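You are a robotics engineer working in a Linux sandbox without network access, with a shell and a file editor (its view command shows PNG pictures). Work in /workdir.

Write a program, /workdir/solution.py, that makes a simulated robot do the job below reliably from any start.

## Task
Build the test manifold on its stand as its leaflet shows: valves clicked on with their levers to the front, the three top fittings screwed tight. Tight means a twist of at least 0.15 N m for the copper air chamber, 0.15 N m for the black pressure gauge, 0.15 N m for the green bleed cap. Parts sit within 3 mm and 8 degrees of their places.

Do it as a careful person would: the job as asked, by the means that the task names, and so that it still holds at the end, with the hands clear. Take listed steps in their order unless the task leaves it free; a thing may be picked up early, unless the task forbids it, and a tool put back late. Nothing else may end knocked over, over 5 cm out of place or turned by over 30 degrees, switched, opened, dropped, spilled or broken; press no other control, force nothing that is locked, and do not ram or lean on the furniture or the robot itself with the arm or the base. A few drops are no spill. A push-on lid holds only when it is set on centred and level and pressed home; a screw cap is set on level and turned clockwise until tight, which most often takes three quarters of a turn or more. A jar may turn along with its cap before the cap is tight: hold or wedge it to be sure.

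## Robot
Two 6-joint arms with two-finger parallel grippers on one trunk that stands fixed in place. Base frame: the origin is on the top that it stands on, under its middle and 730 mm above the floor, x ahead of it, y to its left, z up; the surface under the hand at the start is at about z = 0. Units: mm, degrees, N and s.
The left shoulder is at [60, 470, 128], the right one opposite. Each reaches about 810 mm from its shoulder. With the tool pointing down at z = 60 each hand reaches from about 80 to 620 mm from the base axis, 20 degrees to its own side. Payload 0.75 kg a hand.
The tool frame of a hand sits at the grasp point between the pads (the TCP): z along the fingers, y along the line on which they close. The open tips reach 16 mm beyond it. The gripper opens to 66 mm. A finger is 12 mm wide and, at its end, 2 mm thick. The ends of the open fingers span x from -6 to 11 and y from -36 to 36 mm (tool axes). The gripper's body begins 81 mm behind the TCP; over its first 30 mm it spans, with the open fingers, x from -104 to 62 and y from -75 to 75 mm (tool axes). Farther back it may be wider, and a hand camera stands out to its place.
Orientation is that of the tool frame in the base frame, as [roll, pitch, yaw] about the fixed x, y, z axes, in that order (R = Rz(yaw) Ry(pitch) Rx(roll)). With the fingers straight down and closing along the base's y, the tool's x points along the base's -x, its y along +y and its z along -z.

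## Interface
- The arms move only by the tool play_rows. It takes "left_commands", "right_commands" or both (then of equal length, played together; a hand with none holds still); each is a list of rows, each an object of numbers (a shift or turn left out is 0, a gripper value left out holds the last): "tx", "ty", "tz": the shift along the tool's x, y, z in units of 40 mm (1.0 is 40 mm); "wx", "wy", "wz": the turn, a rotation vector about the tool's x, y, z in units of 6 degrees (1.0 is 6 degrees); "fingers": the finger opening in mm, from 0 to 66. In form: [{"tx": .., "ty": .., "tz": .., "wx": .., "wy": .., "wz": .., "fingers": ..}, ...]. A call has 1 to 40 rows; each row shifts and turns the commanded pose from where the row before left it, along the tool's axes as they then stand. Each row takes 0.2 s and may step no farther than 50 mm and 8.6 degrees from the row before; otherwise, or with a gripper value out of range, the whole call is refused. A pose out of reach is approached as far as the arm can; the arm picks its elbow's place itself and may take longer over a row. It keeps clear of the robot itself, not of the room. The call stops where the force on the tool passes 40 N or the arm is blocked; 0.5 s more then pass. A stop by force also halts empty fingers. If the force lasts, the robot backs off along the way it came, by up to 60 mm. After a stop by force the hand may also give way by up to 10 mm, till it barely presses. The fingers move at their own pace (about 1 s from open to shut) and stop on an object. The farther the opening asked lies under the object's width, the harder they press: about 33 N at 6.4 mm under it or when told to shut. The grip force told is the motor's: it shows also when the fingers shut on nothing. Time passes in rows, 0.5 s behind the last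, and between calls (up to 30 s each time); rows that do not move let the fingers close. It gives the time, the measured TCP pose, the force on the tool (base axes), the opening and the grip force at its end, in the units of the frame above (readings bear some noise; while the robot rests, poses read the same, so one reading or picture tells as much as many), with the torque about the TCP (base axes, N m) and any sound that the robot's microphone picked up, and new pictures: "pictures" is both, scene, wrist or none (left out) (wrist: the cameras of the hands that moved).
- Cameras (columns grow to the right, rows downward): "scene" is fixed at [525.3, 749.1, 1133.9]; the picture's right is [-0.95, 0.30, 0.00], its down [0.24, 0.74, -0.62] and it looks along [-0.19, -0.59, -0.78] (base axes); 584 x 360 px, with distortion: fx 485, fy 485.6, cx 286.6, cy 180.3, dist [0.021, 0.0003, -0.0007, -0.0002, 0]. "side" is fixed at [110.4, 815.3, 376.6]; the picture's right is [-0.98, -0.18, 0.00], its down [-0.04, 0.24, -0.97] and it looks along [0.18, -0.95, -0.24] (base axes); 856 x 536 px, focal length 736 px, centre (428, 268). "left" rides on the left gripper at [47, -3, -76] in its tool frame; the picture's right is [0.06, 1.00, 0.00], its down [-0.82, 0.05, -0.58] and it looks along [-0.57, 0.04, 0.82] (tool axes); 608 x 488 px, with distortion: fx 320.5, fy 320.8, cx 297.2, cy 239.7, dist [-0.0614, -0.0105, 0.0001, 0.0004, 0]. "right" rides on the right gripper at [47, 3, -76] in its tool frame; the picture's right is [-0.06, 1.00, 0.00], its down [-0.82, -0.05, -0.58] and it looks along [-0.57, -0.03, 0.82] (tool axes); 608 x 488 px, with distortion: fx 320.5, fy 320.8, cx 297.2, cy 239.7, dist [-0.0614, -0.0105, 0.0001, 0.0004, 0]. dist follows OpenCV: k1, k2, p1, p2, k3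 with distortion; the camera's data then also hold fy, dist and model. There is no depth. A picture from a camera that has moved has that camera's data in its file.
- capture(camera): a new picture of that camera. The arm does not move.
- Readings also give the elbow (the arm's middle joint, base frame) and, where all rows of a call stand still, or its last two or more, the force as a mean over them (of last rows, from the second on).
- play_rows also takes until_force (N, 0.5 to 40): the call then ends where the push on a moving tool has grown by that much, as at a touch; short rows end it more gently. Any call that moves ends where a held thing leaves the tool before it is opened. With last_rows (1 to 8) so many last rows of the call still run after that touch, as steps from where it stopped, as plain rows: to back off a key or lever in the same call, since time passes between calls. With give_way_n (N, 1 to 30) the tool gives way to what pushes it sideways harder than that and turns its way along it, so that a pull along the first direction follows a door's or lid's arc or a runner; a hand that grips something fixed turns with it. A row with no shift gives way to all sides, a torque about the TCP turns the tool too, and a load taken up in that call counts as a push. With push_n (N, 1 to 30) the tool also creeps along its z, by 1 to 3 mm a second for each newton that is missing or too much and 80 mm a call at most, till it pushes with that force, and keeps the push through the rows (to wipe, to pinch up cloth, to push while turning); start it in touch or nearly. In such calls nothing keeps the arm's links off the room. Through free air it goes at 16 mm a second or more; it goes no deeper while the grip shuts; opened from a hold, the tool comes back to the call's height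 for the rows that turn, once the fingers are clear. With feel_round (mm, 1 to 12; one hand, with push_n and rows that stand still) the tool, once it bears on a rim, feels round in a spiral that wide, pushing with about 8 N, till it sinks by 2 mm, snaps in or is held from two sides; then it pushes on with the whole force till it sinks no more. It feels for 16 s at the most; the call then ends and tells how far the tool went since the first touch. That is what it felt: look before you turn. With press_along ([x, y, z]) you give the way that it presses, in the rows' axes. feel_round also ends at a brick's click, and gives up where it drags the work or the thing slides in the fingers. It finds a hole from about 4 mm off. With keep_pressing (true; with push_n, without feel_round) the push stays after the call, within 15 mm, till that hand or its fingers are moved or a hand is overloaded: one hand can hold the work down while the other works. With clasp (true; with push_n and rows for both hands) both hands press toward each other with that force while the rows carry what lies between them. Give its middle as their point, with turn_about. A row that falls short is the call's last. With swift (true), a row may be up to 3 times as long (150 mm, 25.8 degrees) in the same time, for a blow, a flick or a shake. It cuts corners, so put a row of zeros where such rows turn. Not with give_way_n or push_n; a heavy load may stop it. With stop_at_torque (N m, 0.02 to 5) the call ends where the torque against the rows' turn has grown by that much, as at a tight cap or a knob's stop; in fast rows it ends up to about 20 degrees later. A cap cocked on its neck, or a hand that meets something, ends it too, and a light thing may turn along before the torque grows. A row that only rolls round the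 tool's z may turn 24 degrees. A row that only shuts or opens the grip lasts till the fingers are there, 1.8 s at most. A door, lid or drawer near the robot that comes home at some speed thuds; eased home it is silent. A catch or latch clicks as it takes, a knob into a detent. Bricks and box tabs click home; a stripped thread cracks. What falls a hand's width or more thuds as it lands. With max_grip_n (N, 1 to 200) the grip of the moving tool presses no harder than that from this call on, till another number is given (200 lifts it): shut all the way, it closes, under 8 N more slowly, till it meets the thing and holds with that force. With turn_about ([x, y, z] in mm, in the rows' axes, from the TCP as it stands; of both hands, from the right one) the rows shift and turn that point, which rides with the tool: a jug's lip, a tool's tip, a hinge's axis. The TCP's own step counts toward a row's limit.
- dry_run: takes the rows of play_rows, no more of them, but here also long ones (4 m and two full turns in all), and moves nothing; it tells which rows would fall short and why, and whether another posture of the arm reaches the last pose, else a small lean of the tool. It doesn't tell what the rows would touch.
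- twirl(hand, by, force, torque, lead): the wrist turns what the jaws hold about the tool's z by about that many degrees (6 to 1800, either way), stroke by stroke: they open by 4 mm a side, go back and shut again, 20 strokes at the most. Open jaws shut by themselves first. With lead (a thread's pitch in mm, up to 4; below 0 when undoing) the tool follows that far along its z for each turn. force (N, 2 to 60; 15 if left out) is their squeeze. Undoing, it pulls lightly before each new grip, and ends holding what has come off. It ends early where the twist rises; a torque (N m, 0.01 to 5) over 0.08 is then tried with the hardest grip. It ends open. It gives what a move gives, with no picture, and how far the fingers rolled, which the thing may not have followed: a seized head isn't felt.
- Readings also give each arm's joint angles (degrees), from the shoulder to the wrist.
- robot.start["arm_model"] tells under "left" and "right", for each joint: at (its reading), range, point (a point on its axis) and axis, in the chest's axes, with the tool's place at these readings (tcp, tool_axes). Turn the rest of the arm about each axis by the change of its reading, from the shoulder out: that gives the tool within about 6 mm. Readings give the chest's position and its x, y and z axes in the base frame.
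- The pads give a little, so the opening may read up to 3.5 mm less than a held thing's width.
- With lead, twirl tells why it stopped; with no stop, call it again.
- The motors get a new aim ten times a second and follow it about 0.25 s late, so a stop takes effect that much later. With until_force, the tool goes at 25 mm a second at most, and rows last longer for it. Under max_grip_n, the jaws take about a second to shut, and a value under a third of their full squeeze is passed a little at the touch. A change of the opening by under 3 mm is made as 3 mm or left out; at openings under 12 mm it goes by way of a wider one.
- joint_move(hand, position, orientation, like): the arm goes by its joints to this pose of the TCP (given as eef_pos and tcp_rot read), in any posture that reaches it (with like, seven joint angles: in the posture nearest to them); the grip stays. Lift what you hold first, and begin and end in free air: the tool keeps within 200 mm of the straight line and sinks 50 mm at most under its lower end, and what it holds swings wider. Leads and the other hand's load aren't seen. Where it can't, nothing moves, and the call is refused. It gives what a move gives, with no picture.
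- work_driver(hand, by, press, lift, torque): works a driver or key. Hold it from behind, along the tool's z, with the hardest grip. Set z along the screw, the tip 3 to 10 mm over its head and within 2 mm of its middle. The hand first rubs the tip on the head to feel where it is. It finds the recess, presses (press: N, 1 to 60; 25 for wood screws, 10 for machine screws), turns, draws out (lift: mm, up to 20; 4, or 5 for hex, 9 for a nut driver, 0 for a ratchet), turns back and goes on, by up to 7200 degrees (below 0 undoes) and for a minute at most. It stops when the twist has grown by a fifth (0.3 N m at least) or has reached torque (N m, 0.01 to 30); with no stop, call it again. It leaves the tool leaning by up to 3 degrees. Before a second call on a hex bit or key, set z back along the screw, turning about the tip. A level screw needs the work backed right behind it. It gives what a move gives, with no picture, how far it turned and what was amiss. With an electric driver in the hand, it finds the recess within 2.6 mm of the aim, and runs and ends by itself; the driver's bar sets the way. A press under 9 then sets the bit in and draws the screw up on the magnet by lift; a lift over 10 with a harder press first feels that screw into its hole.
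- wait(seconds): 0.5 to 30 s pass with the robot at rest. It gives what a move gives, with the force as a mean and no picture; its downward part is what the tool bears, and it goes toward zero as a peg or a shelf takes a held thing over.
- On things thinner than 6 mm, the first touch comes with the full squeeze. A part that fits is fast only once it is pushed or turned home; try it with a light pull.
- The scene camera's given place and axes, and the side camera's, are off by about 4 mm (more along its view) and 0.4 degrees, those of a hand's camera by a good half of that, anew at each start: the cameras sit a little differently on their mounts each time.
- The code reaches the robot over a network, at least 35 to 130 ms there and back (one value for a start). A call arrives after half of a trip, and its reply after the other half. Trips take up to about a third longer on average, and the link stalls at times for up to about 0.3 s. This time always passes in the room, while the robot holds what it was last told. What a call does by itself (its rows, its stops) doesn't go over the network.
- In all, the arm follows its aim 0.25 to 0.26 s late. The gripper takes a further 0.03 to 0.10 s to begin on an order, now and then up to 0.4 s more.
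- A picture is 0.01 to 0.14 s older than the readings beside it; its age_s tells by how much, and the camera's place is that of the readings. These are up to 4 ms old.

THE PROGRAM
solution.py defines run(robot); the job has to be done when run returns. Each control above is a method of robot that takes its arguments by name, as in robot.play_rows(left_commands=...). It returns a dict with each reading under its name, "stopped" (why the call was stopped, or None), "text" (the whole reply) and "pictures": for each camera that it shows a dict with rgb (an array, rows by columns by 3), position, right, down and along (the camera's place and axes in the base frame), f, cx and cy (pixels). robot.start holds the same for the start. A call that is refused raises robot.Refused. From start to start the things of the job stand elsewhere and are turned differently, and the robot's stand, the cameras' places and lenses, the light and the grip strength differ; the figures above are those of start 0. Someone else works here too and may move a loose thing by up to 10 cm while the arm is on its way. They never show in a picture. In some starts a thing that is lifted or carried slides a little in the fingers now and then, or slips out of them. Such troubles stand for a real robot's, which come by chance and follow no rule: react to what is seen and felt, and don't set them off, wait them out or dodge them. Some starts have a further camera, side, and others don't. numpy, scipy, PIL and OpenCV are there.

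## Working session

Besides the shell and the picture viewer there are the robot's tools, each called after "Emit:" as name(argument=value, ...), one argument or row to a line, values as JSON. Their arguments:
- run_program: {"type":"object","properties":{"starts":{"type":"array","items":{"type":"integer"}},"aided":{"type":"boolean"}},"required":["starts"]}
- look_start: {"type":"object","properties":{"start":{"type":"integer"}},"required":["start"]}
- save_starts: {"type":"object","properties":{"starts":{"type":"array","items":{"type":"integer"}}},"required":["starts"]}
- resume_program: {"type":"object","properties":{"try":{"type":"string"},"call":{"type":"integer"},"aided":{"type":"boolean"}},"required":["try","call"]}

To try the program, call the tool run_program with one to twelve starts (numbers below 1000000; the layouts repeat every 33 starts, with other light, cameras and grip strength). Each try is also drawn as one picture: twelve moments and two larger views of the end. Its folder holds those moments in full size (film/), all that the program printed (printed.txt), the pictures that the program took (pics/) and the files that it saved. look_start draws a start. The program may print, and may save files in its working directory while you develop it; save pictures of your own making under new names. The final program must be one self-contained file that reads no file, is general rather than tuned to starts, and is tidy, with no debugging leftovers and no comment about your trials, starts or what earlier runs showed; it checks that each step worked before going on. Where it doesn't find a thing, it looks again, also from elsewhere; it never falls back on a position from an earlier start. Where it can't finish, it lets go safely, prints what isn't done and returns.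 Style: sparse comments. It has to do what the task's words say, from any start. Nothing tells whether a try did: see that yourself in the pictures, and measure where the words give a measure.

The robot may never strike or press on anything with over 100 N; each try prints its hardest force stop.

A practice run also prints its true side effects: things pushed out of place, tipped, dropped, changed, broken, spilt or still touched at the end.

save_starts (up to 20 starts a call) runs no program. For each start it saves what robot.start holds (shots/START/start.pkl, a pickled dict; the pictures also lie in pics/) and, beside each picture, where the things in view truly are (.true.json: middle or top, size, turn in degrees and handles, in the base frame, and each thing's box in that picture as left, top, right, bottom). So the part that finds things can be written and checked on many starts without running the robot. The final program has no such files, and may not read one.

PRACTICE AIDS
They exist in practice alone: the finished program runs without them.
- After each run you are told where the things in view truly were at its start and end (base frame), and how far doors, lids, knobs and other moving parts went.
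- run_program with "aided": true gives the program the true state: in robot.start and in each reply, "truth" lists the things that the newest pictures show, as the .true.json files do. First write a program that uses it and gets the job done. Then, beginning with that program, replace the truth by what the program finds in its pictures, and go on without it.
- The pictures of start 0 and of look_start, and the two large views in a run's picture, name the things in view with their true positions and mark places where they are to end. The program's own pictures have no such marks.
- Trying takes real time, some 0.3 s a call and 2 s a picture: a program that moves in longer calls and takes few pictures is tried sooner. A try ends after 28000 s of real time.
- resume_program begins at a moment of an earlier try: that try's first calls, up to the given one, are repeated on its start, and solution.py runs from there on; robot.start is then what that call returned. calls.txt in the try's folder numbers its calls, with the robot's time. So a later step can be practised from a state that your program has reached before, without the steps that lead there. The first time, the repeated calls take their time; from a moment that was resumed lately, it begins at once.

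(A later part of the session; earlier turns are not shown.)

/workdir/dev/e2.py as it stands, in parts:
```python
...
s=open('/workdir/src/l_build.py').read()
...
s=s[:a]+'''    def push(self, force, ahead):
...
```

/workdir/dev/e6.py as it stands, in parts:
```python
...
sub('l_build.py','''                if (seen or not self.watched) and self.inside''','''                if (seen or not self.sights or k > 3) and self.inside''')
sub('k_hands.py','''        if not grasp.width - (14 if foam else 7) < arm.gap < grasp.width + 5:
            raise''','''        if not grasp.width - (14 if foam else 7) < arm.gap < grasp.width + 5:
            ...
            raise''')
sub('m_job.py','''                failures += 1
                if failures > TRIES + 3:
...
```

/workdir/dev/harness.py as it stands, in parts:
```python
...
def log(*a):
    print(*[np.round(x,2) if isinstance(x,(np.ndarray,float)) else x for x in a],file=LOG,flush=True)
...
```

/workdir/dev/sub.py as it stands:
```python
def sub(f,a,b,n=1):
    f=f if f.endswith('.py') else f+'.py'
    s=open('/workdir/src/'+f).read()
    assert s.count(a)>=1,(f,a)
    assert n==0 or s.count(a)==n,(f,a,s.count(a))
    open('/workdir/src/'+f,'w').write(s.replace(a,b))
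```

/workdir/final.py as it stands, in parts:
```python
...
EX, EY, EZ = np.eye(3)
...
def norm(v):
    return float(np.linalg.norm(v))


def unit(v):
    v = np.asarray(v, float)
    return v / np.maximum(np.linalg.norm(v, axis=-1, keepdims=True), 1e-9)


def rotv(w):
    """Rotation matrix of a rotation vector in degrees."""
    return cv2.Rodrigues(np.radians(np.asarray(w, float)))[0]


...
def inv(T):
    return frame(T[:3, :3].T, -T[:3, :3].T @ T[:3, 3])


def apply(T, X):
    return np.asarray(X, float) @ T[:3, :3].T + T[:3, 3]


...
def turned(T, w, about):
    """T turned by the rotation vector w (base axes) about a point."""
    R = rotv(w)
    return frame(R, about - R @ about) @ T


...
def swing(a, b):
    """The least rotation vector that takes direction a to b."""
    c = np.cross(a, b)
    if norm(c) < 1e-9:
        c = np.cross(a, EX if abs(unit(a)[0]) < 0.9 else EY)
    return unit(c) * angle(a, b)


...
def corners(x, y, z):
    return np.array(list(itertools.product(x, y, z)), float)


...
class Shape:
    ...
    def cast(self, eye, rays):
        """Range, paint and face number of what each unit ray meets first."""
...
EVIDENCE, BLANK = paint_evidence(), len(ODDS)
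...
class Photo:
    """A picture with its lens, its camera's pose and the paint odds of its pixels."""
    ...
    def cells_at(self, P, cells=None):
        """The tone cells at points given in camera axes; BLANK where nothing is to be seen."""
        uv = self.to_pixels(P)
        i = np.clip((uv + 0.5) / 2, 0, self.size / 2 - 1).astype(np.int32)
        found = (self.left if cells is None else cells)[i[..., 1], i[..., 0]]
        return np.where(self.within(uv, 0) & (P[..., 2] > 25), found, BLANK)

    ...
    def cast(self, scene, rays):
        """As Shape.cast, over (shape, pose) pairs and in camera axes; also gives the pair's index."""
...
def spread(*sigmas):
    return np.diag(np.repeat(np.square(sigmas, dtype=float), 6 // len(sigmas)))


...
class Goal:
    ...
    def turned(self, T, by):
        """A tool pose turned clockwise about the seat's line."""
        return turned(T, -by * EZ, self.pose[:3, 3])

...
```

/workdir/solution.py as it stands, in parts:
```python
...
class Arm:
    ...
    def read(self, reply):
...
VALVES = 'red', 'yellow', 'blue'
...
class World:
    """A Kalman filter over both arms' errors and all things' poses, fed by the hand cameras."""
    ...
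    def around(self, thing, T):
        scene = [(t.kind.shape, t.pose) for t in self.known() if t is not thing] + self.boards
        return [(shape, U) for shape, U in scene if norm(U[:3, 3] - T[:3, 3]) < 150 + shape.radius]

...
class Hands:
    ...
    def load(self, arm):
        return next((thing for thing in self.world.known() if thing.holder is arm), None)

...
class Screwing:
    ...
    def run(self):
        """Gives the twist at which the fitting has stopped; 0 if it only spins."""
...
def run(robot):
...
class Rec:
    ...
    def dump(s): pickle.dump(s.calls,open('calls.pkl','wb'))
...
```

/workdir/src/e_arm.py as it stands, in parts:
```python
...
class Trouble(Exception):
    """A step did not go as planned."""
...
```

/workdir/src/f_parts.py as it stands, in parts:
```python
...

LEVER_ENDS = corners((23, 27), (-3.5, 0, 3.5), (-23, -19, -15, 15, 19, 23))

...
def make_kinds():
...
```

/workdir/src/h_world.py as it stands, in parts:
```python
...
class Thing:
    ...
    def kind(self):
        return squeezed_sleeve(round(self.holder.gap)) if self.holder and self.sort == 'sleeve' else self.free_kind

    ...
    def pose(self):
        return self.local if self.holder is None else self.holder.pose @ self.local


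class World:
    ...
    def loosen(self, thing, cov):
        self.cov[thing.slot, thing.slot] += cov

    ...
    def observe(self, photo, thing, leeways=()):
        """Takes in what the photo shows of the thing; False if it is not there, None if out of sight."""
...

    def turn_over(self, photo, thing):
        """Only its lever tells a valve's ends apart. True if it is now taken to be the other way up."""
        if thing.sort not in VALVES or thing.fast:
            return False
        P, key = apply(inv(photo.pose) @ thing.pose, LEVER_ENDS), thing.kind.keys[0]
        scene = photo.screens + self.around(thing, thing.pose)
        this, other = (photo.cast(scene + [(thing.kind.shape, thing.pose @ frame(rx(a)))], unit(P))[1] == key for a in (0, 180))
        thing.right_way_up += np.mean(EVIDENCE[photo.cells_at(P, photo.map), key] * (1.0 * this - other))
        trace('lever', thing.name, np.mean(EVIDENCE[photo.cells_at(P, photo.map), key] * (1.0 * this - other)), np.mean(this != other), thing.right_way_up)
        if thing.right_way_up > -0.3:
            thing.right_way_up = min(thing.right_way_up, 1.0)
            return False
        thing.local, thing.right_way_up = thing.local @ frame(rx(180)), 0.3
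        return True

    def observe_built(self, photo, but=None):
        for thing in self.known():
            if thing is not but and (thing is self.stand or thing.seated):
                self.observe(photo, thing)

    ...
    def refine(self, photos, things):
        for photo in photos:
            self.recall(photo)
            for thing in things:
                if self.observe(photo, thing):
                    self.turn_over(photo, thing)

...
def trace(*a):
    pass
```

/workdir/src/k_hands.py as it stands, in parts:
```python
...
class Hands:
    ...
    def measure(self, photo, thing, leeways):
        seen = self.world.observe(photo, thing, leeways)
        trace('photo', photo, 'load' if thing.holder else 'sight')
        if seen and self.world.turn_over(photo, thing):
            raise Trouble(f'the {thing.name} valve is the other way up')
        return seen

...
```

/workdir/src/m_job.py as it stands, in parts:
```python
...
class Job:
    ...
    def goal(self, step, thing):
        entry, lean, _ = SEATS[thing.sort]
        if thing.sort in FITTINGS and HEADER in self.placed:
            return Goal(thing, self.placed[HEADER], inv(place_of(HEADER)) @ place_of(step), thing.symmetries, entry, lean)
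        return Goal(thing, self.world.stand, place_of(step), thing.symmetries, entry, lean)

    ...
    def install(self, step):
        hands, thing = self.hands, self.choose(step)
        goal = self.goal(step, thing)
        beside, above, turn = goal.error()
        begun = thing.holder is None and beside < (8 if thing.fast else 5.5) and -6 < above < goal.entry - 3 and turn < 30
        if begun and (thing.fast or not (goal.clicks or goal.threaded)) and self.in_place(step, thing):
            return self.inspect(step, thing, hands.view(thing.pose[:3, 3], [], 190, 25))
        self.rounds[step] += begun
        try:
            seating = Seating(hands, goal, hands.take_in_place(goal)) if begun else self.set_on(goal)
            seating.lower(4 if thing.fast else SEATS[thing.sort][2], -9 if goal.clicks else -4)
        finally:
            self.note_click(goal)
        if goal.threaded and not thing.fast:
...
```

```bash
cd /workdir; cat dev/replay.py dev/harness.py dev/valves.py dev/lib.py; ls runs | grep -E "^0(3[0-9]|40)" | tr '\n' ' '
```

```text
from lib import *
import time
SS=[0,4,7,12,13,14,19,22,24,26,27,31]
class Fake:
    def __init__(s,st): s.start=st
def survey(s):
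    st,L=pickle.load(open(glob.glob(f'/workdir/runs/*_start{s}/log.pkl')[0] if 0 else f'/workdir/runs/009_start{s}/log.pkl','rb'))
    return st,L
def show(w,ph,things,k=1):
    im=up(np.clip(ph.soft/256*125/np.exp(ph.wood[2]),0,255).astype(np.uint8),k)
    sc=[(t.kind.shape,t.pose) for t in things]+w.boards
    for i in range(len(things)):
        c=ph.match(ph.contour(sc+ph.screens,i),3)
        for u,o,t in zip(c['uv'],c['offset'],c['trust']):
            cv2.circle(im,tuple(int(x) for x in((u+.5)*k-.5)*16),12,(0,255,0) if t>.3 and abs(o)<1.3 else (255,0,255) if t>.3 else (0,255,255),-1,cv2.LINE_AA,4)
    return im
from parts_dims import NM
def true_list(s):
    import re
    return truth(s)
def cmp(w,s):
    o=[];A=[];B=[]
    for t in w.known():
        c=apply(t.pose,(6.4,0,0) if t.name in('red','yellow','blue') else (0,0,0))
        tt=min((x['centre'] for x in truth(s) if NM.get(x['name'])==t.name.split()[0]),key=lambda x:norm(x-c),default=None)
        if tt is not None and norm(tt-c)<15: A.append(c);B.append(tt)
    A,B=np.array(A),np.array(B,float);M=cv2.estimateAffinePartial2D(A[:,:2].copy(),B[:,:2].copy(),method=cv2.LMEDS)[0]
    G=frame(rz(np.degrees(np.arctan2(M[1,0],M[0,0]))));G[:2,3]=np.median(B-apply(G,A),0)[:2];w.gauge=G
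    for t in w.things.values():
        if t.name=='stand': continue
        if t.local is None: o.append(t.name+':MISSING');continue
        c=apply(G@t.pose,(6.4,0,0) if t.name in('red','yellow','blue') else (0,0,0))
        tt=min((x for x in truth(s) if NM.get(x['name'])==t.name.split()[0]),key=lambda x:norm(x['centre']-c),default=None)
        if tt is None: o.append(t.name+':?');continue
        tilt=angle(t.pose[:3,2],EZ);d=abs(tilt-tt['tilt'])
        if t.name.split()[0] in('pipe','sleeve'): d=min(d,abs(180-tilt-tt['tilt']))
        e=norm(tt['centre']-c)
        o.append('%s:%.1f/%.0f%s'%(t.name[:3],e,d,'!!' if e>3 or d>5 else ''))
    return ' '.join(o)
def full(s):
    st,L=survey(s);w=World(Fake(st));P=[]
    for h,q0,aim,r in L:
        for a in w.arms.values(): a.read(r)
        P.append(w.develop(w.arms[h],r['pictures'][h]))
    w.calibrate(P);w.chart(P)
    w.find_lost(P)
    return w,P,L


Photo.project = lambda self, X: self.to_pixels(apply(inv(self.pose), X))

# ======== dev harness
import pickle, glob, time, os, sys, traceback, gzip
np.set_printoptions(suppress=True,precision=2,linewidth=200)
LOG=open('log.txt','w');T0=time.time()
def log(*a):
    print(*[np.round(x,2) if isinstance(x,(np.ndarray,float)) else x for x in a],file=LOG,flush=True)
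class Rec:
    def __init__(s,robot): s.r=robot;s.start=robot.start;s.Refused=robot.Refused;s.n=0;s.last=robot.start;s.calls=[];s.last_truth=None
    def __getattr__(s,name):
        f=getattr(s.r,name)
        def g(**k):
            r=f(**k);s.n+=1
            if 'time' in r: s.last=r
            if r.get('truth'): s.last_truth=r['truth']
            s.calls.append((s.n,name,k,{a:b for a,b in r.items() if a not in('pictures','truth')}))
            return r
        return g
    def dump(s): pickle.dump(s.calls,open('calls.pkl','wb'))
def state(j):
    w=j.world;r=w.robot;t=w.table
    return {'n':r.n,'key':(r.last['time'],r.last['left_joint angles'],r.last['right_joint angles']),'cov':w.cov,'wood':w.wood,'last_q':w.last_q,
        'boards':[T for _,T in w.boards],'arms':{s:{k:v for k,v in a.__dict__.items() if k not in('robot','mate')} for s,a in w.arms.items()},
        'things':{n:(x.local,x.holder and x.holder.side,x.grasp and x.grasp.__dict__,x.gap,x.seated,x.last_seen) for n,x in w.things.items()},
        'table':(t.heights,t.on_stand,t.open,t.sure,[T for _,T in t.fixtures[3:]]),'placed':{k:v.name for k,v in j.placed.items()},'sym':len(w.things['header'].symmetries),'clicked':[x.name for x in w.things.values() if x.fast]}
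def checkpoint(tag):
    r=J[0].world.robot
    pickle.dump(state(J[0]),gzip.open('ck_%s_%d.pkl'%(tag,r.n),'wb',1));log('checkpoint',tag,r.n,r.last['time'],'real %.0f cpu %.0f'%(time.time()-T0,time.process_time()));r.dump()
def job_from(robot,st):
    fm=World.find_mount;World.find_mount=lambda *a:None;robot.start=dict(robot.start,pictures={'left':0,'right':0})
    j=Job(robot);World.find_mount=fm;w=j.world;w.cov,w.wood,w.last_q=st['cov'],st['wood'],st['last_q']
    w.boards=[(board_shape(*b[1:]),T) for b,T in zip(BOARDS,st['boards'])]
    for k,a in w.arms.items(): a.__dict__.update({n:v for n,v in st['arms'][k].items() if n!='friction'})
    for n,(l,h,*o) in st['things'].items(): x=w.things[n];x.local,x.holder=l,h and w.arms[h];g,x.gap,x.seated,x.last_seen=o;x.grasp=Grasp(None,0);x.grasp.__dict__.update(g if isinstance(g,dict) else {})
    t=w.table=Table.__new__(Table);t.heights,t.on_stand,t.open,t.sure,L=st['table'];t.fixtures=FIXTURES+[(LEAFLET,T) for T in L];t.account_for([])
    h=w.things['header'];h.symmetries=h.symmetries[:st.get('sym',2)]
    j.placed={k:w.things[v] for k,v in st['placed'].items()}
    for n in st['clicked']+[t.name for k,t in j.placed.items() if k in TOP]: w.things[n].fast=True
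    return j
def restore(robot):
    s=robot.start;start=os.getcwd().split('start')[-1];o=[]
    for f in glob.glob('/workdir/runs/*_start%s/ck_*.pkl'%start):
        try: st=pickle.load(gzip.open(f,'rb'))
        except Exception: continue
        o.append((abs(st['key'][0]-s['time'])+np.abs(np.subtract(st['key'][2],s['right_joint angles'])).sum()+np.abs(np.subtract(st['key'][1],s['left_joint angles'])).sum(),f,st))
    best=min(o,key=lambda x:x[0]);log('restored',best[:2]);robot.n=best[2]['n']
    return job_from(robot,best[2])
def draw(w,ph,name):
    im=np.clip(ph.soft/256*125/np.exp(ph.wood[2]),0,255).astype(np.uint8)
    ts=w.known();sc=[(t.kind.shape,t.pose) for t in ts]+w.boards
    for i in range(len(ts)):
        if not ph.within(ph.project(ts[i].pose[:3,3]),-100): continue
        c=ph.match(ph.contour(sc+ph.screens,i),3)
        for u,o,t in zip(c['uv'],c['offset'],c['trust']):
            cv2.circle(im,tuple(int(x) for x in u*16),12,(0,255,0) if t>.3 and abs(o)<1.3 else (255,0,255) if t>.3 else (0,255,255),-1,cv2.LINE_AA,4)
    cv2.imwrite(name+'.jpg',im[...,::-1])
def versus():
    w=J[0].world;tr=w.robot.last_truth
    for t in w.known() if tr else ():
        if t.holder is not None:
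            P=t.pose;c=apply(P,(6.4,0,0)) if t.sort in VALVES else P[:3,3];x=min(tr,key=lambda x:norm(np.subtract(x.get('centre',(0,0,999)),c)))
            e=c-x['centre']-(w.stand.pose[:3,3]-np.round(w.stand.pose[:3,3]/(50,50,1)-(.2,.2,0))*(50,50,1)-(10,10,0))
            if norm(e)<40: log('    vs',t.name,np.round(e,1),'yaw %.0f tilt %s'%(wrap(math.degrees(math.atan2(P[1,0],P[0,0]))+90-x['yaw'],360),x.get('tilt')) if t.sort in VALVES and P[2,2]>.9 else '')
J=[None];NP=[0];OB=[]
def trace(what,*a):
    if what=='reply':
        r=a[1];x=[l for l in r['text'].split('\n') if not l.startswith(('left_','right_','time','chest')) and 'picture' not in l.lower() and 'joints allow' not in l and 'stops so far' not in l]
        if x: log('  reply',a[0],r['time'],' | '.join(x)[:200])
    elif what=='photo':
        NP[0]+=1;draw(J[0].world,a[0],'p%03d_%s'%(NP[0],a[1]));log('  photo',NP[0],a[1],'call',J[0].world.robot.n,*OB[-7:]);OB.clear();versus()
    elif what=='observe':
        f=a[1];OB.append('%s %.2f/%.0f/%.1f'%(a[0].replace(' ',''),f.share,f.points,f.surprise))
    elif what=='best': log('  best',a[0],'%.2f/%.2f'%(a[1].share,a[1].paint),a[1].pose[:3,3],a[1].pose[:3,2])
    elif what=='checkpoint': checkpoint(a[0])
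    elif what=='survey':
        log('lost',[t.name for t in J[0].world.lost()],'stand',J[0].world.stand.pose[:2,3]);checkpoint('survey')
    elif what=='TROUBLE':
        log('TROUBLE',a[0],'call',J[0].world.robot.n,[f.name for f in traceback.extract_tb(sys.exc_info()[2])][1:]);checkpoint('trouble')
    elif what=='truth':
        j=J[0];log('  est',*['%s %s'%(t.name.replace(' ',''),np.round((t.pose-j.world.stand.pose@place_of(k))[:3,3],1)) for k,t in j.placed.items() if k in STEPS[8:]],'stand',j.world.stand.pose[:2,3],logr(j.world.stand.pose[:3,:3])[2])
        tr=j.world.robot.last_truth
        if tr: log('  true',*['%s %s'%(x['name'].split()[-1],x['centre']) for x in tr if x['name'].split()[-1] in('header','cap','gauge','chamber','stand')])
    elif what=='mount': log('  mount',a[0],a[1].share)
    elif what=='leaflet': log('  leaflet',a[0],a[1] is not None and a[1][:2,3])
    elif what not in('find','board','rest'): log(' ',what,*a)
def boot(robot):
    robot=Rec(robot)
    if robot.start['time']>0.5: J[0]=restore(robot)
    else: J[0]=Job(robot);J[0].survey()
    return J[0]
def run(robot):
    job=boot(robot)
    try:
        if job.placed or any(t.holder for t in job.world.known()): job.make_room=lambda:None
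        job.build()
    except job.mishaps as m: log('STOPPED',m);print('Stopped:',m)
    except Exception: log('CRASH',traceback.format_exc());job.world.robot.dump();print('CRASH');return
    job.leave();job.world.robot.dump()
    log('END',job.left_to_do(),'calls',job.world.robot.n,'real %.0f cpu %.0f'%(time.time()-T0,time.process_time()))

_ltd=Job.left_to_do
Job.left_to_do=lambda s:[k for k in _ltd(s) if k[0] in VALVES]
Job.make_room=lambda s:None
Job.offset=lambda s,k:0
import glob as _g
from common import *
for _f in sorted(_g.glob('/workdir/src/[a-y]_*.py')): exec(compile(open(_f).read(),_f,'exec'))
PAL=np.array([(120,90,60),(200,160,0),(255,110,30),(255,0,0),(255,255,0),(0,60,255),(0,200,0),(0,0,0),(255,255,255),(90,140,170),(255,0,255),(128,128,128),(60,0,60)],np.float32)
def classes(ph): return (ODDS[ph.cells(ph.soft)]@PAL).astype(np.uint8)
def readT(r,h): return frame(Rot.from_euler('xyz',r[h+'_tcp_rot'],degrees=True).as_matrix(),r[h+'_eef_pos'])
def overlay(ph,scene,k=2,ks=None,reach=3,gain=None):
    im=up(np.clip(ph.rgb*(gain or 125/np.exp(ph.wood[2])),0,255).astype(np.uint8),k)
    for i in (range(len(scene)) if ks is None else ks):
        c=ph.match(ph.contour(scene,i),reach)
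        for u,o,t in zip(c['uv'],c['offset'],c['trust']):
            cv2.circle(im,tuple(int(x) for x in((u+.5)*k-.5)*16),14,(0,255,0) if t>.3 and abs(o)<1.2 else (255,0,255) if t>.3 else (0,255,255),-1,cv2.LINE_AA,4)
    return im
class Fake:
    def __init__(s,st): s.start=st;s.n=0
def from_ck(f):
    import gzip
    src=open('/workdir/dev/harness.py').read();exec(src[src.index('def job_from'):src.index('def restore')],globals())
    r=Fake(load(0));r.Refused=KeyError
    return job_from(r,pickle.load(gzip.open(_g.glob(f)[-1],'rb')))
def shot_of(d,n):
    import pickle,json
    from PIL import Image
    c=pickle.load(open(d+'/calls.pkl','rb'));ns=[k for k,_,o,r in c if o.get('pictures')=='wrist']
    fs=sorted((f for f in _g.glob(d+'/pics/*.png') if '/000_' not in f),key=lambda f:int(f.split('/')[-1].split('_')[0]))
    f=fs[ns.index(n)];js=json.load(open(f[:-3]+'json'));js['rgb']=np.array(Image.open(f).convert('RGB'));js['file']=f;return js
030_start2 031_start11 031_start15 031_start16 031_start17 031_start18 031_start20 031_start21 031_start25 031_start29 031_start30 031_start32 031_start5 032_start11 032_start15 032_start16 032_start17 032_start18 032_start20 032_start21 032_start25 032_start29 032_start30 032_start32 032_start5 033_start33 033_start34 033_start35 033_start36 033_start37 033_start39 033_start40 033_start41 033_start42 033_start43 033_start45 033_start46 034_start45 034_start46 034_start47 034_start50 034_start52 034_start55 034_start56 034_start57 034_start59 034_start60 034_start61 034_start64 035_start100 035_start101 035_start102 035_start103 035_start104 035_start105 035_start106 035_start107 035_start108 035_start109 035_start110 035_start111 039_start113 039_start114 039_start115 039_start116 039_start117 039_start118 039_start119 039_start120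 039_start122 039_start46 039_start500 039_start517 040_start115 040_start117 040_start119 040_start120 
```

```bash
cd /workdir; ls shots | tr '\n' ' '; cat dev/replay_final.py; grep -n "RNG" src/a_geom.py; cat runs/040_start117/pics/002_right.json | head -50; head -5 runs/040_start117/calls.txt
```

```text
0 1 10 11 12 13 14 15 16 17 18 19 2 20 21 22 23 24 25 26 27 28 29 3 30 31 32 33 34 35 36 37 38 39 4 40 41 42 43 45 46 47 5 50 500 501 502 503 504 505 506 507 508 509 510 511 512 513 514 515 516 517 518 519 52 520 521 522 523 524 525 526 527 528 529 530 531 532 533 534 535 536 537 538 539 55 56 57 59 6 60 61 64 7 8 9 import sys,pickle,glob,json,numpy as np
from PIL import Image
sys.path.insert(0,'/workdir')
import final as F
d=sys.argv[1]
c=pickle.load(open(d+'/calls.pkl','rb'))
def shot(f):
    js=json.load(open(f[:-3]+'json'));js['rgb']=np.array(Image.open(f).convert('RGB'));return js
fs=sorted((f for f in glob.glob(d+'/pics/*.png') if '/000_' not in f),key=lambda f:int(f.split('/')[-1].split('_')[0]))
class R:
    Refused=KeyError
    def __init__(s):
        s.start=pickle.load(open('/workdir/shots/%s/start.pkl'%d.split('start')[-1],'rb'));s.k=0
    def play_rows(s,**o):
        n,_,k,r=c[s.k];s.k+=1;r=dict(r)
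        assert k.get('pictures')==o.get('pictures'),n
        if o['pictures']=='wrist': x=shot(fs.pop(0));r['pictures']={'left':x,'right':x}
        return r
j=F.Job(R());j.survey()
np.set_printoptions(suppress=True,precision=1)
for t in j.world.things.values(): print(t.name,None if t.local is None else t.pose[:3,3])
{"position": [261.2, -141.1, 335.1], "right": [0.0601, 0.9982, -0.0067], "down": [0.8194, -0.0454, 0.5714], "along": [0.57, -0.0398, -0.8207], "f": 320.5, "cx": 297.2, "cy": 239.7, "fy": 320.8, "dist": [-0.0614, -0.0105, 0.0001, 0.0004, 0], "model": "radial", "age_s": 0.02}1 4.1 s play_rows
2 4.9 s play_rows
3 7.7 s play_rows
4 8.5 s play_rows
5 11.9 s play_rows
```

Emit:
save_starts(
  starts=[115,117,119,120],
)

```text
shots/115: start.pkl, pics/000_scene.true.json, pics/000_right.true.json, pics/000_left.true.json, pics/000_side.true.json
shots/117: start.pkl, pics/000_scene.true.json, pics/000_right.true.json, pics/000_left.true.json, pics/000_side.true.json
shots/119: start.pkl, pics/000_scene.true.json, pics/000_right.true.json, pics/000_left.true.json, pics/000_side.true.json
shots/120: start.pkl, pics/000_scene.true.json, pics/000_right.true.json, pics/000_left.true.json, pics/000_side.true.json
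```

```bash
cd /workdir; grep -n "RNG =" src/*.py; cp solution.py dev/sol040.py; cat > dev/lever_dump.py <<'EOF'
import sys,pickle,glob,json,os,gzip,numpy as np
from PIL import Image
d=sys.argv[1];os.makedirs('/tmp/rp'+d[-3:],exist_ok=True);os.chdir('/tmp/rp'+d[-3:])
exec(open('/workdir/dev/sol040.py').read())
c=pickle.load(open(d+'/calls.pkl','rb'))
def shot(f):
    js=json.load(open(f[:-3]+'json'));js['rgb']=np.array(Image.open(f).convert('RGB'));return js
fs=sorted((f for f in glob.glob(d+'/pics/*.png') if '/000_' not in f),key=lambda f:int(f.split('/')[-1].split('_')[0]))
class R:
    Refused=KeyError
    def __init__(s):
        s.start=pickle.load(open('/workdir/shots/%s/start.pkl'%d.split('start')[-1],'rb'));s.k=0
    def play_rows(s,**o):
        n,_,k,r=c[s.k];s.k+=1;r=dict(r)
        if k.get('pictures')!=o.get('pictures'): print('diverged',n);raise SystemExit
        if o['pictures']=='wrist': x=shot(fs.pop(0));r['pictures']={'left':x,'right':x}
        return r
    wait=play_rows
S=[];old=World.turn_over
def hook(self,photo,thing):
    if thing.sort in VALVES and not thing.fast:
        S.append(dict(n=NP[0],name=thing.name,pose=thing.pose,cam=photo.pose,map=photo.map,f=photo.f,centre=photo.centre,dist=photo.dist,size=photo.size,
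          scene=photo.screens+self.around(thing,thing.pose),rgb=np.clip(photo.soft/256*125/np.exp(photo.wood[2]),0,255).astype(np.uint8)))
    return old(self,photo,thing)
World.turn_over=hook
checkpoint=lambda t:None;draw=lambda *a:None
try: run(R())
finally:
    print(len(S));pickle.dump(S,open('/tmp/lever%s.pkl'%d[-3:],'wb'))
EOF
export OMP_NUM_THREADS=1 OPENBLAS_NUM_THREADS=1
(for s in 117 119; do python dev/lever_dump.py /workdir/runs/040_start$s 2>&1 | tail -3; done) & (for s in 115 120; do python dev/lever_dump.py /workdir/runs/040_start$s 2>&1 | tail -3; done); wait
```

```text
src/g_fit.py:4:RNG = np.random.default_rng(1)
Mishap: the blue valve is the other way up
The blue valve has clicked on
55
The blue valve has clicked on
Mishap: the blue is not in its place
77
The yellow valve has clicked on
The blue valve has clicked on
55
The yellow valve has clicked on
The blue valve has clicked on
55
```

```bash
cd /workdir/dev; cat > lever_try.py <<'EOF'
from lib import *
import time
K=make_kinds()
np.set_printoptions(suppress=True,precision=2,linewidth=200)
DOTS=corners(np.arange(-38,39,2.0),np.arange(-38,39,2.0),(0,))
DOTS=DOTS[np.linalg.norm(DOTS,axis=1)<39]
def scores(photo,kind,pose,scene):
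    centre=apply(inv(photo.pose),pose[:3,3]);key=kind.keys[0]
    P=centre+DOTS@swing(EZ,unit(centre)).T
    rays=unit(P);behind=photo.cast(scene,rays)[0]
    ev=EVIDENCE[photo.cells_at(P,photo.map),key]
    casts=[photo.cast([(kind.shape,pose@t)],rays) for t in kind.twins]
    return np.array([ev@((far<behind)&(paint==key)) for far,paint,*_ in casts]).reshape(-1,2)*4/250
for s in (115,117,119,120):
    print(s)
    for x in pickle.load(open('/tmp/lever%d.pkl'%s,'rb')):
        p=Photo.__new__(Photo);p.pose=x['cam'];p.map=x['map'];p.f,p.centre,p.dist,p.size=x['f'],x['centre'],x['dist'],x['size']
        t=time.time();S=scores(p,K[x['name']],x['pose'],x['scene'])
        k=np.unravel_index(S.argmax(),S.shape)
        flag='<<<' if S.max()-S[0,0]>0.25 else ''
        if flag or x['name']=='blue' or S[:,0].max()<S[:,1].max(): print('  %2d %-6s now %.2f up %.2f (%3.0f) down %.2f (%3.0f)  d %.2f %s'%(x['n'],x['name'],S[0,0],S[:,0].max(),22.5*S[:,0].argmax(),S[:,1].max(),22.5*S[:,1].argmax(),S[:,0].max()-S[:,1].max(),flag))
print(time.time()-t)
EOF
python lever_try.py
```

```text
115Traceback (most recent call last):
  File "/workdir/dev/lever_try.py", line 18, in <module>
    t=time.time();S=scores(p,K[x['name']],x['pose'],x['scene'])
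                    ~~~~~~^^^^^^^^^^^^^^^^^^^^^^^^^^^^^^^^^^^^^
  File "/workdir/dev/lever_try.py", line 9, in scores
    P=centre+DOTS@swing(EZ,unit(centre)).T
      ~~~~~~^~~~~~~~~~~~~~~~~~~~~~~~~~~~~~
ValueError: operands could not be broadcast together with shapes (3,) (1201,) 
```

```bash
cd /workdir; sed -n 1,157p src/a_geom.py
```

```text
import collections
import contextlib
import functools
import itertools
import math

import cv2
import numpy as np
from scipy import ndimage
from scipy.spatial import ConvexHull
from scipy.spatial.transform import Rotation

EX, EY, EZ = np.eye(3)
EYE6 = np.eye(6)
DOWN = np.diag([-1.0, 1.0, -1.0])


def vec(*a):
    return np.array(a, float)


def norm(v):
    return float(np.linalg.norm(v))


def unit(v):
    v = np.asarray(v, float)
    return v / np.maximum(np.linalg.norm(v, axis=-1, keepdims=True), 1e-9)


def rotv(w):
    """Rotation matrix of a rotation vector in degrees."""
    return cv2.Rodrigues(np.radians(np.asarray(w, float)))[0]


def logr(R):
    return Rotation.from_matrix(R).as_rotvec(degrees=True)


def rx(a):
    c, s = math.cos(math.radians(a)), math.sin(math.radians(a))
    return np.array([[1, 0, 0], [0, c, -s], [0, s, c]])


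def ry(a):
    c, s = math.cos(math.radians(a)), math.sin(math.radians(a))
    return np.array([[c, 0, s], [0, 1, 0], [-s, 0, c]])


def rz(a):
    c, s = math.cos(math.radians(a)), math.sin(math.radians(a))
    return np.array([[c, -s, 0], [s, c, 0], [0, 0, 1]])


def frame(R=None, p=(0, 0, 0)):
    T = np.eye(4)
    if R is not None:
        T[:3, :3] = R
    T[:3, 3] = p
    return T


def inv(T):
    return frame(T[:3, :3].T, -T[:3, :3].T @ T[:3, 3])


def apply(T, X):
    return np.asarray(X, float) @ T[:3, :3].T + T[:3, 3]


def shifted(T, d):
    return frame(T[:3, :3], T[:3, 3] + d)


def turned(T, w, about):
    """T turned by the rotation vector w (base axes) about a point."""
    R = rotv(w)
    return frame(R, about - R @ about) @ T


def angle(a, b):
    return math.degrees(math.atan2(norm(np.cross(a, b)), float(np.dot(a, b))))


def swing(a, b):
    """The least rotation vector that takes direction a to b."""
    c = np.cross(a, b)
    if norm(c) < 1e-9:
        c = np.cross(a, EX if abs(unit(a)[0]) < 0.9 else EY)
    return unit(c) * angle(a, b)


def wrap(a, period=360.0):
    return (a + period / 2) % period - period / 2


def apart(A, B):
    return norm(A[:3, 3] - B[:3, 3]), norm(logr(A[:3, :3].T @ B[:3, :3]))


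def between(A, B, s):
    R = A[:3, :3] @ rotv(s * logr(A[:3, :3].T @ B[:3, :3]))
    return frame(R, A[:3, 3] + s * (B[:3, 3] - A[:3, 3]))


# ---------------------------------------------------------------- kinematics

SHOULDER = {'left': vec(60, 470, 128), 'right': vec(60, -470, 128)}
SENSE = {'left': vec(-1, 1, 1, -1, 1, -1), 'right': np.ones(6)}
UPPER, FOREARM, HAND = vec(59.5, 0, 300), 300.0, 199.8
Q_LOW, Q_HIGH = vec(-175, -104, 16, -175, -105, -175), vec(175, 70, 178, 175, 126, 175)


def chain(side, q):
    """The tool's frame, and each joint's axis and a point on it."""
    R1 = rz(q[0])
    R2 = R1 @ ry(q[1])
    R3 = R2 @ ry(q[2])
    R4 = R3 @ rz(q[3])
    R5 = R4 @ ry(q[4])
    base = SHOULDER[side]
    elbow = base + R2 @ UPPER
    wrist = elbow + FOREARM * R3[:, 2]
    axes = np.array([EZ, R1[:, 1], R1[:, 1], R3[:, 2], R4[:, 1], R5[:, 2]])
    points = np.array([base, base, elbow, wrist, wrist, wrist])
    return frame(R5 @ rz(q[5]), wrist + HAND * R5[:, 2]), axes, points


def forward(side, q):
    return chain(side, q)[0]


def inverse(side, T, near=None):
    """Joint angles for a pose, or None. Without near, the wrist is bent downward."""
    R = T[:3, :3]
    w = T[:3, 3] - HAND * R[:, 2] - SHOULDER[side]
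    r, upper = math.hypot(w[0], w[1]), math.hypot(UPPER[0], UPPER[2])
    c = (r * r + w[2] ** 2 - upper ** 2 - FOREARM ** 2) / (2 * upper * FOREARM)
    if abs(c) > 1:
        return None
    bend, offset = math.acos(c), math.atan2(UPPER[0], UPPER[2])
    lean = math.atan2(r, w[2]) - math.atan2(FOREARM * math.sin(bend), upper + FOREARM * c)
    q = [math.degrees(a) for a in (math.atan2(w[1], w[0]), lean - offset, bend + offset)]
    M = (rz(q[0]) @ ry(q[1] + q[2])).T @ R
    wrist = np.degrees([math.atan2(M[1, 2], M[0, 2]), math.acos(min(1.0, max(-1.0, M[2, 2]))),
                        math.atan2(M[2, 1], -M[2, 0])])
    if near is not None:
        flipped = vec(wrap(wrist[0] + 180), -wrist[1], wrap(wrist[2] + 180))
        if np.abs(wrap(flipped - near[3:])).sum() < np.abs(wrap(wrist - near[3:])).sum():
            wrist = flipped
    return np.concatenate([q, wrist])


def slack(q):
    """Degrees left to the nearest joint limit."""
    return -1.0 if q is None else float(min((q - Q_LOW).min(), (Q_HIGH - q).min()))
```

```bash
cd /workdir/dev; sed -i 's/DOTS@swing(EZ,unit(centre)).T/DOTS@rotv(swing(EZ,unit(centre))).T/' lever_try.py; export OMP_NUM_THREADS=1 OPENBLAS_NUM_THREADS=1; python lever_try.py
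```

```text
115
   0 yellow now 0.85 up 0.85 (  0) down 0.86 (248)  d -0.01 
   0 blue   now 0.47 up 0.47 (  0) down 0.54 ( 22)  d -0.06 
   0 blue   now 0.98 up 0.98 (  0) down 0.97 ( 22)  d 0.02 
   0 blue   now -0.18 up -0.14 ( 45) down 0.03 (  0)  d -0.17 
   0 blue   now 3.19 up 3.19 (  0) down 3.22 (  0)  d -0.03 
   0 blue   now 3.15 up 3.15 (  0) down 3.17 (  0)  d -0.02 
   0 blue   now 3.40 up 3.40 (  0) down 3.40 (  0)  d 0.00 
   0 blue   now 2.34 up 2.34 (  0) down 2.39 (  0)  d -0.06 
   0 blue   now 2.47 up 2.47 (  0) down 2.48 (  0)  d -0.01 
  20 blue   now 3.59 up 3.59 (  0) down 3.59 (  0)  d 0.00 
  21 blue   now 4.01 up 4.01 (  0) down 4.07 ( 45)  d -0.06 
  22 blue   now 3.80 up 3.80 (  0) down 3.79 (  0)  d 0.01 
  23 blue   now 1.07 up 1.07 (  0) down 1.09 (  0)  d -0.02 
  24 blue   now 1.25 up 1.25 (  0) down 1.34 (  0)  d -0.10 
  25 blue   now 3.58 up 3.58 (  0) down 3.58 (  0)  d 0.00 
  26 blue   now 1.02 up 1.02 (  0) down 1.44 (  0)  d -0.42 <<<
  27 blue   now 1.44 up 1.44 (  0) down 1.66 (  0)  d -0.23 
  28 blue   now 1.44 up 1.44 (  0) down 1.76 (  0)  d -0.33 <<<
  29 blue   now 1.45 up 1.45 (  0) down 1.66 (  0)  d -0.20 
  30 blue   now 1.88 up 1.88 (  0) down 2.27 (  0)  d -0.39 <<<
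  31 blue   now 2.23 up 2.23 (  0) down 1.81 (  0)  d 0.42 
  32 blue   now 0.93 up 0.93 (  0) down 0.83 (  0)  d 0.10 
  33 blue   now 0.51 up 0.51 (  0) down 0.45 (  0)  d 0.06 
  34 blue   now 1.67 up 1.67 (  0) down 1.23 (  0)  d 0.45 
  35 blue   now 1.72 up 1.72 (  0) down 1.11 (  0)  d 0.61 
  36 blue   now 1.72 up 1.72 (  0) down 1.15 (  0)  d 0.57 
  37 blue   now 1.33 up 1.33 (  0) down 1.00 (  0)  d 0.33 
  38 blue   now 1.33 up 1.33 (  0) down 1.05 (  0)  d 0.28 
  39 blue   now 1.39 up 1.39 (  0) down 1.06 (  0)  d 0.32 
117
   0 blue   now 0.36 up 0.76 (338) down 0.70 (315)  d 0.06 <<<
   0 blue   now 0.80 up 0.92 (338) down 1.17 (315)  d -0.25 <<<
   0 blue   now 2.14 up 2.14 (  0) down 1.98 (338)  d 0.16 
   0 blue   now 1.05 up 1.05 (  0) down 1.06 (338)  d -0.02 
   0 blue   now 1.98 up 1.99 ( 22) down 2.08 (338)  d -0.09 
   0 blue   now 2.21 up 2.21 (  0) down 2.07 (315)  d 0.13 
   0 blue   now 3.29 up 3.33 (158) down 3.34 (315)  d -0.00 
   0 blue   now 3.43 up 3.43 (  0) down 3.42 (  0)  d 0.02 
   0 blue   now 2.90 up 3.00 (338) down 3.02 ( 22)  d -0.02 
  26 blue   now 2.58 up 2.71 (338) down 3.43 (315)  d -0.72 <<<
  27 blue   now 1.75 up 1.75 (  0) down 1.70 ( 90)  d 0.05 
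  28 blue   now 1.41 up 1.41 (  0) down 1.37 ( 90)  d 0.05 
  29 blue   now 0.43 up 1.24 (315) down 1.53 (315)  d -0.28 <<<
  30 blue   now 0.63 up 1.41 (338) down 1.60 (315)  d -0.20 <<<
  31 blue   now 2.66 up 2.68 (315) down 3.31 (315)  d -0.62 <<<
  32 blue   now 0.91 up 1.38 (338) down 1.49 (315)  d -0.11 <<<
  33 blue   now 1.58 up 1.61 ( 22) down 1.70 (  0)  d -0.10 
  34 blue   now 1.48 up 1.66 ( 22) down 1.66 ( 22)  d 0.01 
  35 blue   now 1.09 up 1.76 ( 22) down 1.45 ( 22)  d 0.31 <<<
  36 blue   now 1.40 up 1.95 ( 22) down 1.97 ( 22)  d -0.02 <<<
  37 blue   now 0.51 up 0.89 ( 22) down 1.17 ( 22)  d -0.27 <<<
  38 blue   now 0.99 up 1.10 ( 22) down 1.16 ( 22)  d -0.06 
  39 blue   now 1.04 up 1.13 ( 22) down 1.16 ( 22)  d -0.03 
  40 blue   now 1.01 up 1.10 ( 22) down 1.13 ( 22)  d -0.03 
  41 blue   now 0.30 up 1.04 ( 22) down 1.53 ( 22)  d -0.49 <<<
  44 blue   now 0.78 up 1.43 (338) down 1.37 (338)  d 0.06 <<<
  45 blue   now 1.65 up 1.65 (  0) down 1.20 (  0)  d 0.45 
  46 blue   now 1.49 up 1.49 (  0) down 0.99 (  0)  d 0.50 
  47 blue   now 3.44 up 3.44 (  0) down 3.20 (  0)  d 0.24 
  48 blue   now 3.44 up 3.44 (  0) down 3.16 (  0)  d 0.28 
  49 blue   now 1.15 up 1.15 (  0) down 1.01 (  0)  d 0.14 
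  50 blue   now 2.37 up 2.37 (  0) down 2.22 (  0)  d 0.15 
  51 blue   now 2.41 up 2.41 (  0) down 2.27 (  0)  d 0.14 
  52 blue   now 1.49 up 1.49 (  0) down 1.20 (  0)  d 0.29 
  53 blue   now 1.74 up 1.74 (  0) down 1.31 (  0)  d 0.43 
  54 blue   now 3.03 up 3.03 (  0) down 3.01 (315)  d 0.01 
  55 blue   now 2.05 up 2.05 (  0) down 1.51 (  0)  d 0.54 
  56 blue   now 2.27 up 2.27 (  0) down 1.76 (  0)  d 0.51 
  57 blue   now 2.23 up 2.23 (  0) down 1.79 (  0)  d 0.44 
119
   0 blue   now 1.51 up 1.69 (270) down 1.63 (  0)  d 0.06 
   0 blue   now 0.58 up 0.58 (  0) down 0.44 ( 68)  d 0.14 
   0 blue   now 3.46 up 3.46 (  0) down 3.54 (  0)  d -0.08 
   0 blue   now 3.48 up 3.48 (  0) down 3.51 (270)  d -0.03 
   0 blue   now 3.26 up 3.28 (315) down 3.27 (270)  d 0.00 
   0 blue   now 2.13 up 2.13 (  0) down 1.93 (225)  d 0.20 
   0 blue   now 0.49 up 0.49 (292) down 0.49 (  0)  d 0.00 
  26 blue   now 4.23 up 4.23 (  0) down 3.51 (270)  d 0.72 
  27 blue   now 2.77 up 2.77 (  0) down 2.74 (315)  d 0.03 
  28 blue   now 2.76 up 2.76 (  0) down 2.71 (315)  d 0.04 
  29 blue   now 1.42 up 1.42 (  0) down 1.13 (  0)  d 0.29 
  30 blue   now 1.59 up 1.59 (  0) down 1.25 (  0)  d 0.34 
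  31 blue   now 4.44 up 4.44 (  0) down 3.42 (292)  d 1.02 
  32 blue   now 1.94 up 1.94 (  0) down 1.37 (  0)  d 0.57 
  33 blue   now 2.38 up 2.38 (  0) down 1.76 (  0)  d 0.61 
  34 blue   now 2.42 up 2.42 (  0) down 1.86 (  0)  d 0.56 
120
   0 blue   now 1.59 up 1.59 (  0) down 1.14 (292)  d 0.45 
   0 blue   now 1.47 up 1.47 (  0) down 1.09 (  0)  d 0.38 
   0 blue   now 2.21 up 2.21 (  0) down 1.50 (338)  d 0.71 
   0 blue   now 1.13 up 1.13 (  0) down 1.16 (  0)  d -0.02 
   0 blue   now 2.84 up 2.85 (292) down 2.87 (315)  d -0.02 
   0 blue   now 3.03 up 3.03 (  0) down 3.11 (338)  d -0.08 
   0 blue   now 2.20 up 2.20 (  0) down 2.20 (292)  d 0.00 
   0 blue   now 3.42 up 3.42 (  0) down 3.45 (  0)  d -0.03 
   0 blue   now 1.64 up 1.64 (  0) down 1.64 (  0)  d 0.00 
   0 red    now 3.02 up 3.02 (  0) down 3.02 (270)  d -0.00 
  12 yellow now 3.46 up 3.46 (  0) down 3.48 (  0)  d -0.02 
  16 yellow now 3.89 up 4.83 (315) down 3.82 ( 45)  d 1.00 <<<
  17 yellow now 4.01 up 4.85 (338) down 4.03 (338)  d 0.82 <<<
  18 yellow now 3.30 up 4.07 (315) down 3.50 (338)  d 0.57 <<<
  29 blue   now 4.29 up 4.29 (  0) down 3.52 (292)  d 0.77 
  30 blue   now 2.78 up 2.81 (225) down 2.80 (315)  d 0.01 
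  31 blue   now 2.90 up 2.90 (  0) down 2.86 (315)  d 0.04 
  32 blue   now 1.18 up 1.18 (  0) down 0.85 (  0)  d 0.33 
  33 blue   now 1.41 up 1.41 (  0) down 0.98 (  0)  d 0.44 
  34 blue   now 4.11 up 4.11 (  0) down 3.53 (315)  d 0.58 
  35 blue   now 1.68 up 1.68 (  0) down 1.17 (  0)  d 0.51 
  36 blue   now 2.36 up 2.36 (  0) down 1.77 (  0)  d 0.60 
  37 blue   now 2.42 up 2.42 (  0) down 1.93 (  0)  d 0.50 
0.020561695098876953
```

```bash
cd /workdir; cat runs/039_start500/printed.txt; ls runs/039_start500; ls runs/039_start500/film; sed -n '/^class Goal/,/^class Planner/p' src/j_plan.py
```

```text
The red valve has clicked on
Mishap: things have moved
Mishap: things have moved
The yellow valve has clicked on
The blue valve has clicked on
The cap finds no thread
The cap is tight: 0.22 N m
The gauge is tight: 0.25 N m
The chamber is tight: 0.24 N m
calls.txt
film
film.png
pics
printed.txt
solution.py
00_0s.png
01_49s.png
02_115s.png
03_182s.png
04_262s.png
05_405s.png
06_558s.png
07_815s.png
08_954s.png
09_1176s.png
10_1378s.png
11_1646s.png
class Goal:
    """Where a part is to sit, and how far over that it starts to go in."""

    def __init__(self, thing, anchor, place, variants, entry=0.0, lean=60.0):
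        self.thing, self.anchor, self.place, self.variants = thing, anchor, place, variants
        self.entry, self.lean = entry, lean
        self.threaded, self.clicks = (entry > 0 and thing.sort in sorts for sorts in (FITTINGS, VALVES))

    @property
    def pose(self):
        return self.anchor.pose @ self.place

    def nearest(self):
        """The variant to which the part's present pose is nearest."""
        R = self.pose[:3, :3].T @ self.thing.pose[:3, :3]
        return self.variants[(self.variants[:, :3, :3] * R).sum((1, 2)).argmax()]

    def error(self):
        """How far the part is beside and above its place, and by how much it is turned."""
        twist = twist_from(self.pose @ self.nearest(), self.thing.pose)
        return norm(twist[:2]), twist[2], norm(twist[3:5] if self.thing.round else twist[3:])

    def turned(self, T, by):
        """A tool pose turned clockwise about the seat's line."""
        return turned(T, -by * EZ, self.pose[:3, 3])

    def sweep(self, room, T, opening, step=15):
        """How far back and how far on the hand is free to turn about the seat's line."""
        arm, ends = room.arm, []
        for sign in (-1, 1):
            path = [arm.joints_for(T)]
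            while len(path) * step < 300:
                q = arm.joints_for(shifted(self.turned(T, sign * step * len(path)), 1.5 * EZ), 4)
                if q is None or np.abs(q - path[-1]).max() > 3 * step or room.gaps([q], opening, 10.0)[0] < 3:
                    break
                path.append(q)
            ends.append(sign * step * (len(path) - 1))
        return ends

    def ways(self, arm, grasp):
        """The best few variants that the arm reaches with this grasp, with their costs."""
        options = []
        for variant in self.variants[(self.variants[:, 2, :3] @ grasp.pose[:3, 2]) < -math.cos(math.radians(1.65 * self.lean))]:
            T = self.pose @ variant @ grasp.pose
            ends = [arm.joints_for(shifted(T, rise * EZ), 4) for rise in (-3, self.entry + HOVER)]
            if ends[0] is not None and ends[1] is not None:
                cost = (angle(T[:3, 2], -EZ) / self.lean) ** 2 + strain_of(ends[0]) + strain_of(ends[1])
                low = apply(variant @ grasp.pose, PAD)[2] < 0 and self.thing.sort == 'sleeve'
                options.append((cost + 0.7 * (self.clicks and grasp.width > 30) + 0.8 * low, variant))
        options.sort(key=lambda option: option[0])
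        return options[:4] + options[4::2 + 2 * self.threaded]

    def best_way(self, room, grasp, ways):
        """The cheapest of these ways in which the hand keeps clear."""
        arm, best = room.arm, (np.inf, None)
        for cost, variant in ways:
            if cost > best[0] - 0.05:
                break
            T = self.pose @ variant @ grasp.pose
            lines = arm.line(T, shifted(T, (self.entry + HOVER) * EZ), 3), arm.line(T, backed(T, 35), 3)
            gap = 0 if None in lines else room.gaps(lines[0][::2] + lines[1][1:], grasp.opening, 10.0).min()
            cost += 0.8 * (1 - gap / 10) ** 2
            if gap > 2 and cost < best[0] and self.threaded:
                low, high = self.sweep(room, shifted(T, THREAD * EZ), grasp.opening, 20)
                cost += np.inf if high - low < 40 else 50 / (high - low) + 0.3 * (high < 40) + 2 * (grasp.width < 24)
            if gap > 2 and cost < best[0]:
                best = (cost, variant)
        return best
```

```bash
cd /workdir; cp -r src src_bak10; cat dev/sub.py; cat > /tmp/ed.py <<'EOF'
import sys,re
sys.path.insert(0,'/workdir/dev')
from sub import sub
s=open('/workdir/src/h_world.py').read()
a=s.index('    def turn_over(self');b=s.index('    def observe_built')
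s=s[:a]+'''    def lever_scores(self, photo, thing):
        """How well a valve's paint goes with the photo, for each spin about its bore and either way up."""
        kind, key, middle = thing.kind, thing.kind.keys[0], apply(inv(photo.pose), thing.pose[:3, 3])
        P = middle + VALVE_DOTS @ rotv(swing(EZ, middle)).T
        behind, backdrop, _, _ = photo.cast(photo.screens + self.around(thing, thing.pose), unit(P))
        worth = EVIDENCE[photo.cells_at(P, photo.map), key] * (backdrop != key) / 60
        casts = (photo.cast([(kind.shape, thing.pose @ twin)], unit(P)) for twin in kind.twins)
        return np.reshape([worth @ ((far < behind) & (paint == key)) for far, paint, _, _ in casts], (-1, 2))

    def check_lever(self, photo, thing):
        """Only its lever tells how a valve is turned. False if that had to be set right."""
        if thing.sort not in VALVES:
            return True
        scores = self.lever_scores(photo, thing)
        thing.right_way_up = min(thing.right_way_up + scores[:, 0].max() - scores[:, 1].max(), 0.4)
        flip = int(thing.right_way_up < -0.25 and not thing.fast)
        trace('lever', thing.name, scores[0, 0], scores.max(0), scores.argmax(0), thing.right_way_up, flip)
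        if not flip and scores[:, 0].max() < scores[0, 0] + 0.35:
            return True
        thing.local = thing.local @ thing.kind.twins[2 * scores[:, flip].argmax() + flip]
        thing.right_way_up = max(thing.right_way_up, 0.2 * flip)
        spin = np.r_[0, 0, 0, 10 * thing.local[:3, 2]]
        self.loosen(thing, spread(0.5, 1) + np.outer(spin, spin))
        self.observe(photo, thing)
        return False

'''+s[b:]
s=s.replace("                    self.turn_over(photo, thing)","                    self.check_lever(photo, thing)")
open('/workdir/src/h_world.py','w').write(s)
sub('f_parts.py',"LEVER_ENDS = corners((23, 27), (-3.5, 0, 3.5), (-23, -19, -15, 15, 19, 23))","VALVE_DOTS = corners(range(-38, 39, 2), range(-38, 39, 2), (0,))")
sub('k_hands.py',"""        if seen and self.world.turn_over(photo, thing):
            raise Trouble(f'the {thing.name} valve is the other way up')""","""        if seen and not self.world.check_lever(photo, thing):
            raise Trouble(f'the {thing.name} valve is turned otherwise than it seemed')""")
sub('m_job.py',"""-6 < above < goal.entry - 3 and turn < 30""","""-6 < above < goal.entry - 3""")
sub('m_job.py',"""        if begun and (thing.fast or not (goal.clicks or goal.threaded)) and self.in_place""","""        begun &= turn < 30 or thing.fast
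        if begun and (thing.fast or not (goal.clicks or goal.threaded)) and self.in_place""")
EOF
python /tmp/ed.py; grep -n "begun" src/m_job.py; grep -n "turn_over\|LEVER_ENDS" src/*.py; python - <<'EOF'
import re
s=open('/workdir/dev/harness.py').read()
s=s.replace("""        if tr: log('  true',""","""        if tr: log('  valves',*['%s %s'%(x['name'].split()[0],x.get('yaw')) for x in tr if 'valve' in x['name']])
        if tr: log('  true',""")
open('/workdir/dev/harness.py','w').write(s)
EOF
cat shots/117/pics/000_scene.true.json | head -c 900
```

```text
def sub(f,a,b,n=1):
    f=f if f.endswith('.py') else f+'.py'
    s=open('/workdir/src/'+f).read()
    assert s.count(a)>=1,(f,a)
    assert n==0 or s.count(a)==n,(f,a,s.count(a))
    open('/workdir/src/'+f,'w').write(s.replace(a,b))
216:        begun = thing.holder is None and beside < (8 if thing.fast else 5.5) and -6 < above < goal.entry - 3
217:        begun &= turn < 30 or thing.fast
218:        if begun and (thing.fast or not (goal.clicks or goal.threaded)) and self.in_place(step, thing):
220:        self.rounds[step] += begun
222:            seating = Seating(hands, goal, hands.take_in_place(goal)) if begun else self.set_on(goal)
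227:            if seating.rise < THREAD / 5 and not begun:
{"time_s": 0.0, "things": [{"name": "copper pipe", "centre": [423.0, 151.0, 62.0], "size": [16.0, 16.0, 100.0], "yaw": -101.0, "tilt": 0, "foot_top_z": [12.0, 112.0], "box": [267, 125, 273, 147]}, {"name": "copper pipe", "centre": [368.0, 161.0, 62.0], "size": [16.0, 16.0, 100.0], "yaw": -101.0, "tilt": 0, "foot_top_z": [12.0, 112.0], "box": [251, 130, 257, 153]}, {"name": "copper pipe", "centre": [313.0, 171.0, 62.0], "size": [16.0, 16.0, 100.0], "yaw": -101.0, "tilt": 0, "foot_top_z": [12.0, 112.0], "box": [234, 137, 241, 160]}, {"name": "foam pipe sleeve", "centre": [183.0, -82.0, 27.0], "size": [34.0, 34.0, 54.0], "yaw": 142.0, "tilt": 0, "foot_top_z": [0.0, 54.0], "box": [246, 220, 260, 241]}, {"name": "foam pipe sleeve", "centre": [214.0, -130.0, 16.0], "size": [34.0, 34.0, 54.0], "yaw": 82.0, "tilt": 90, "foot_top_z": [-6.0, 38.0], "box": [261, 228, 284, 248]}, {"name": "brass hea
```

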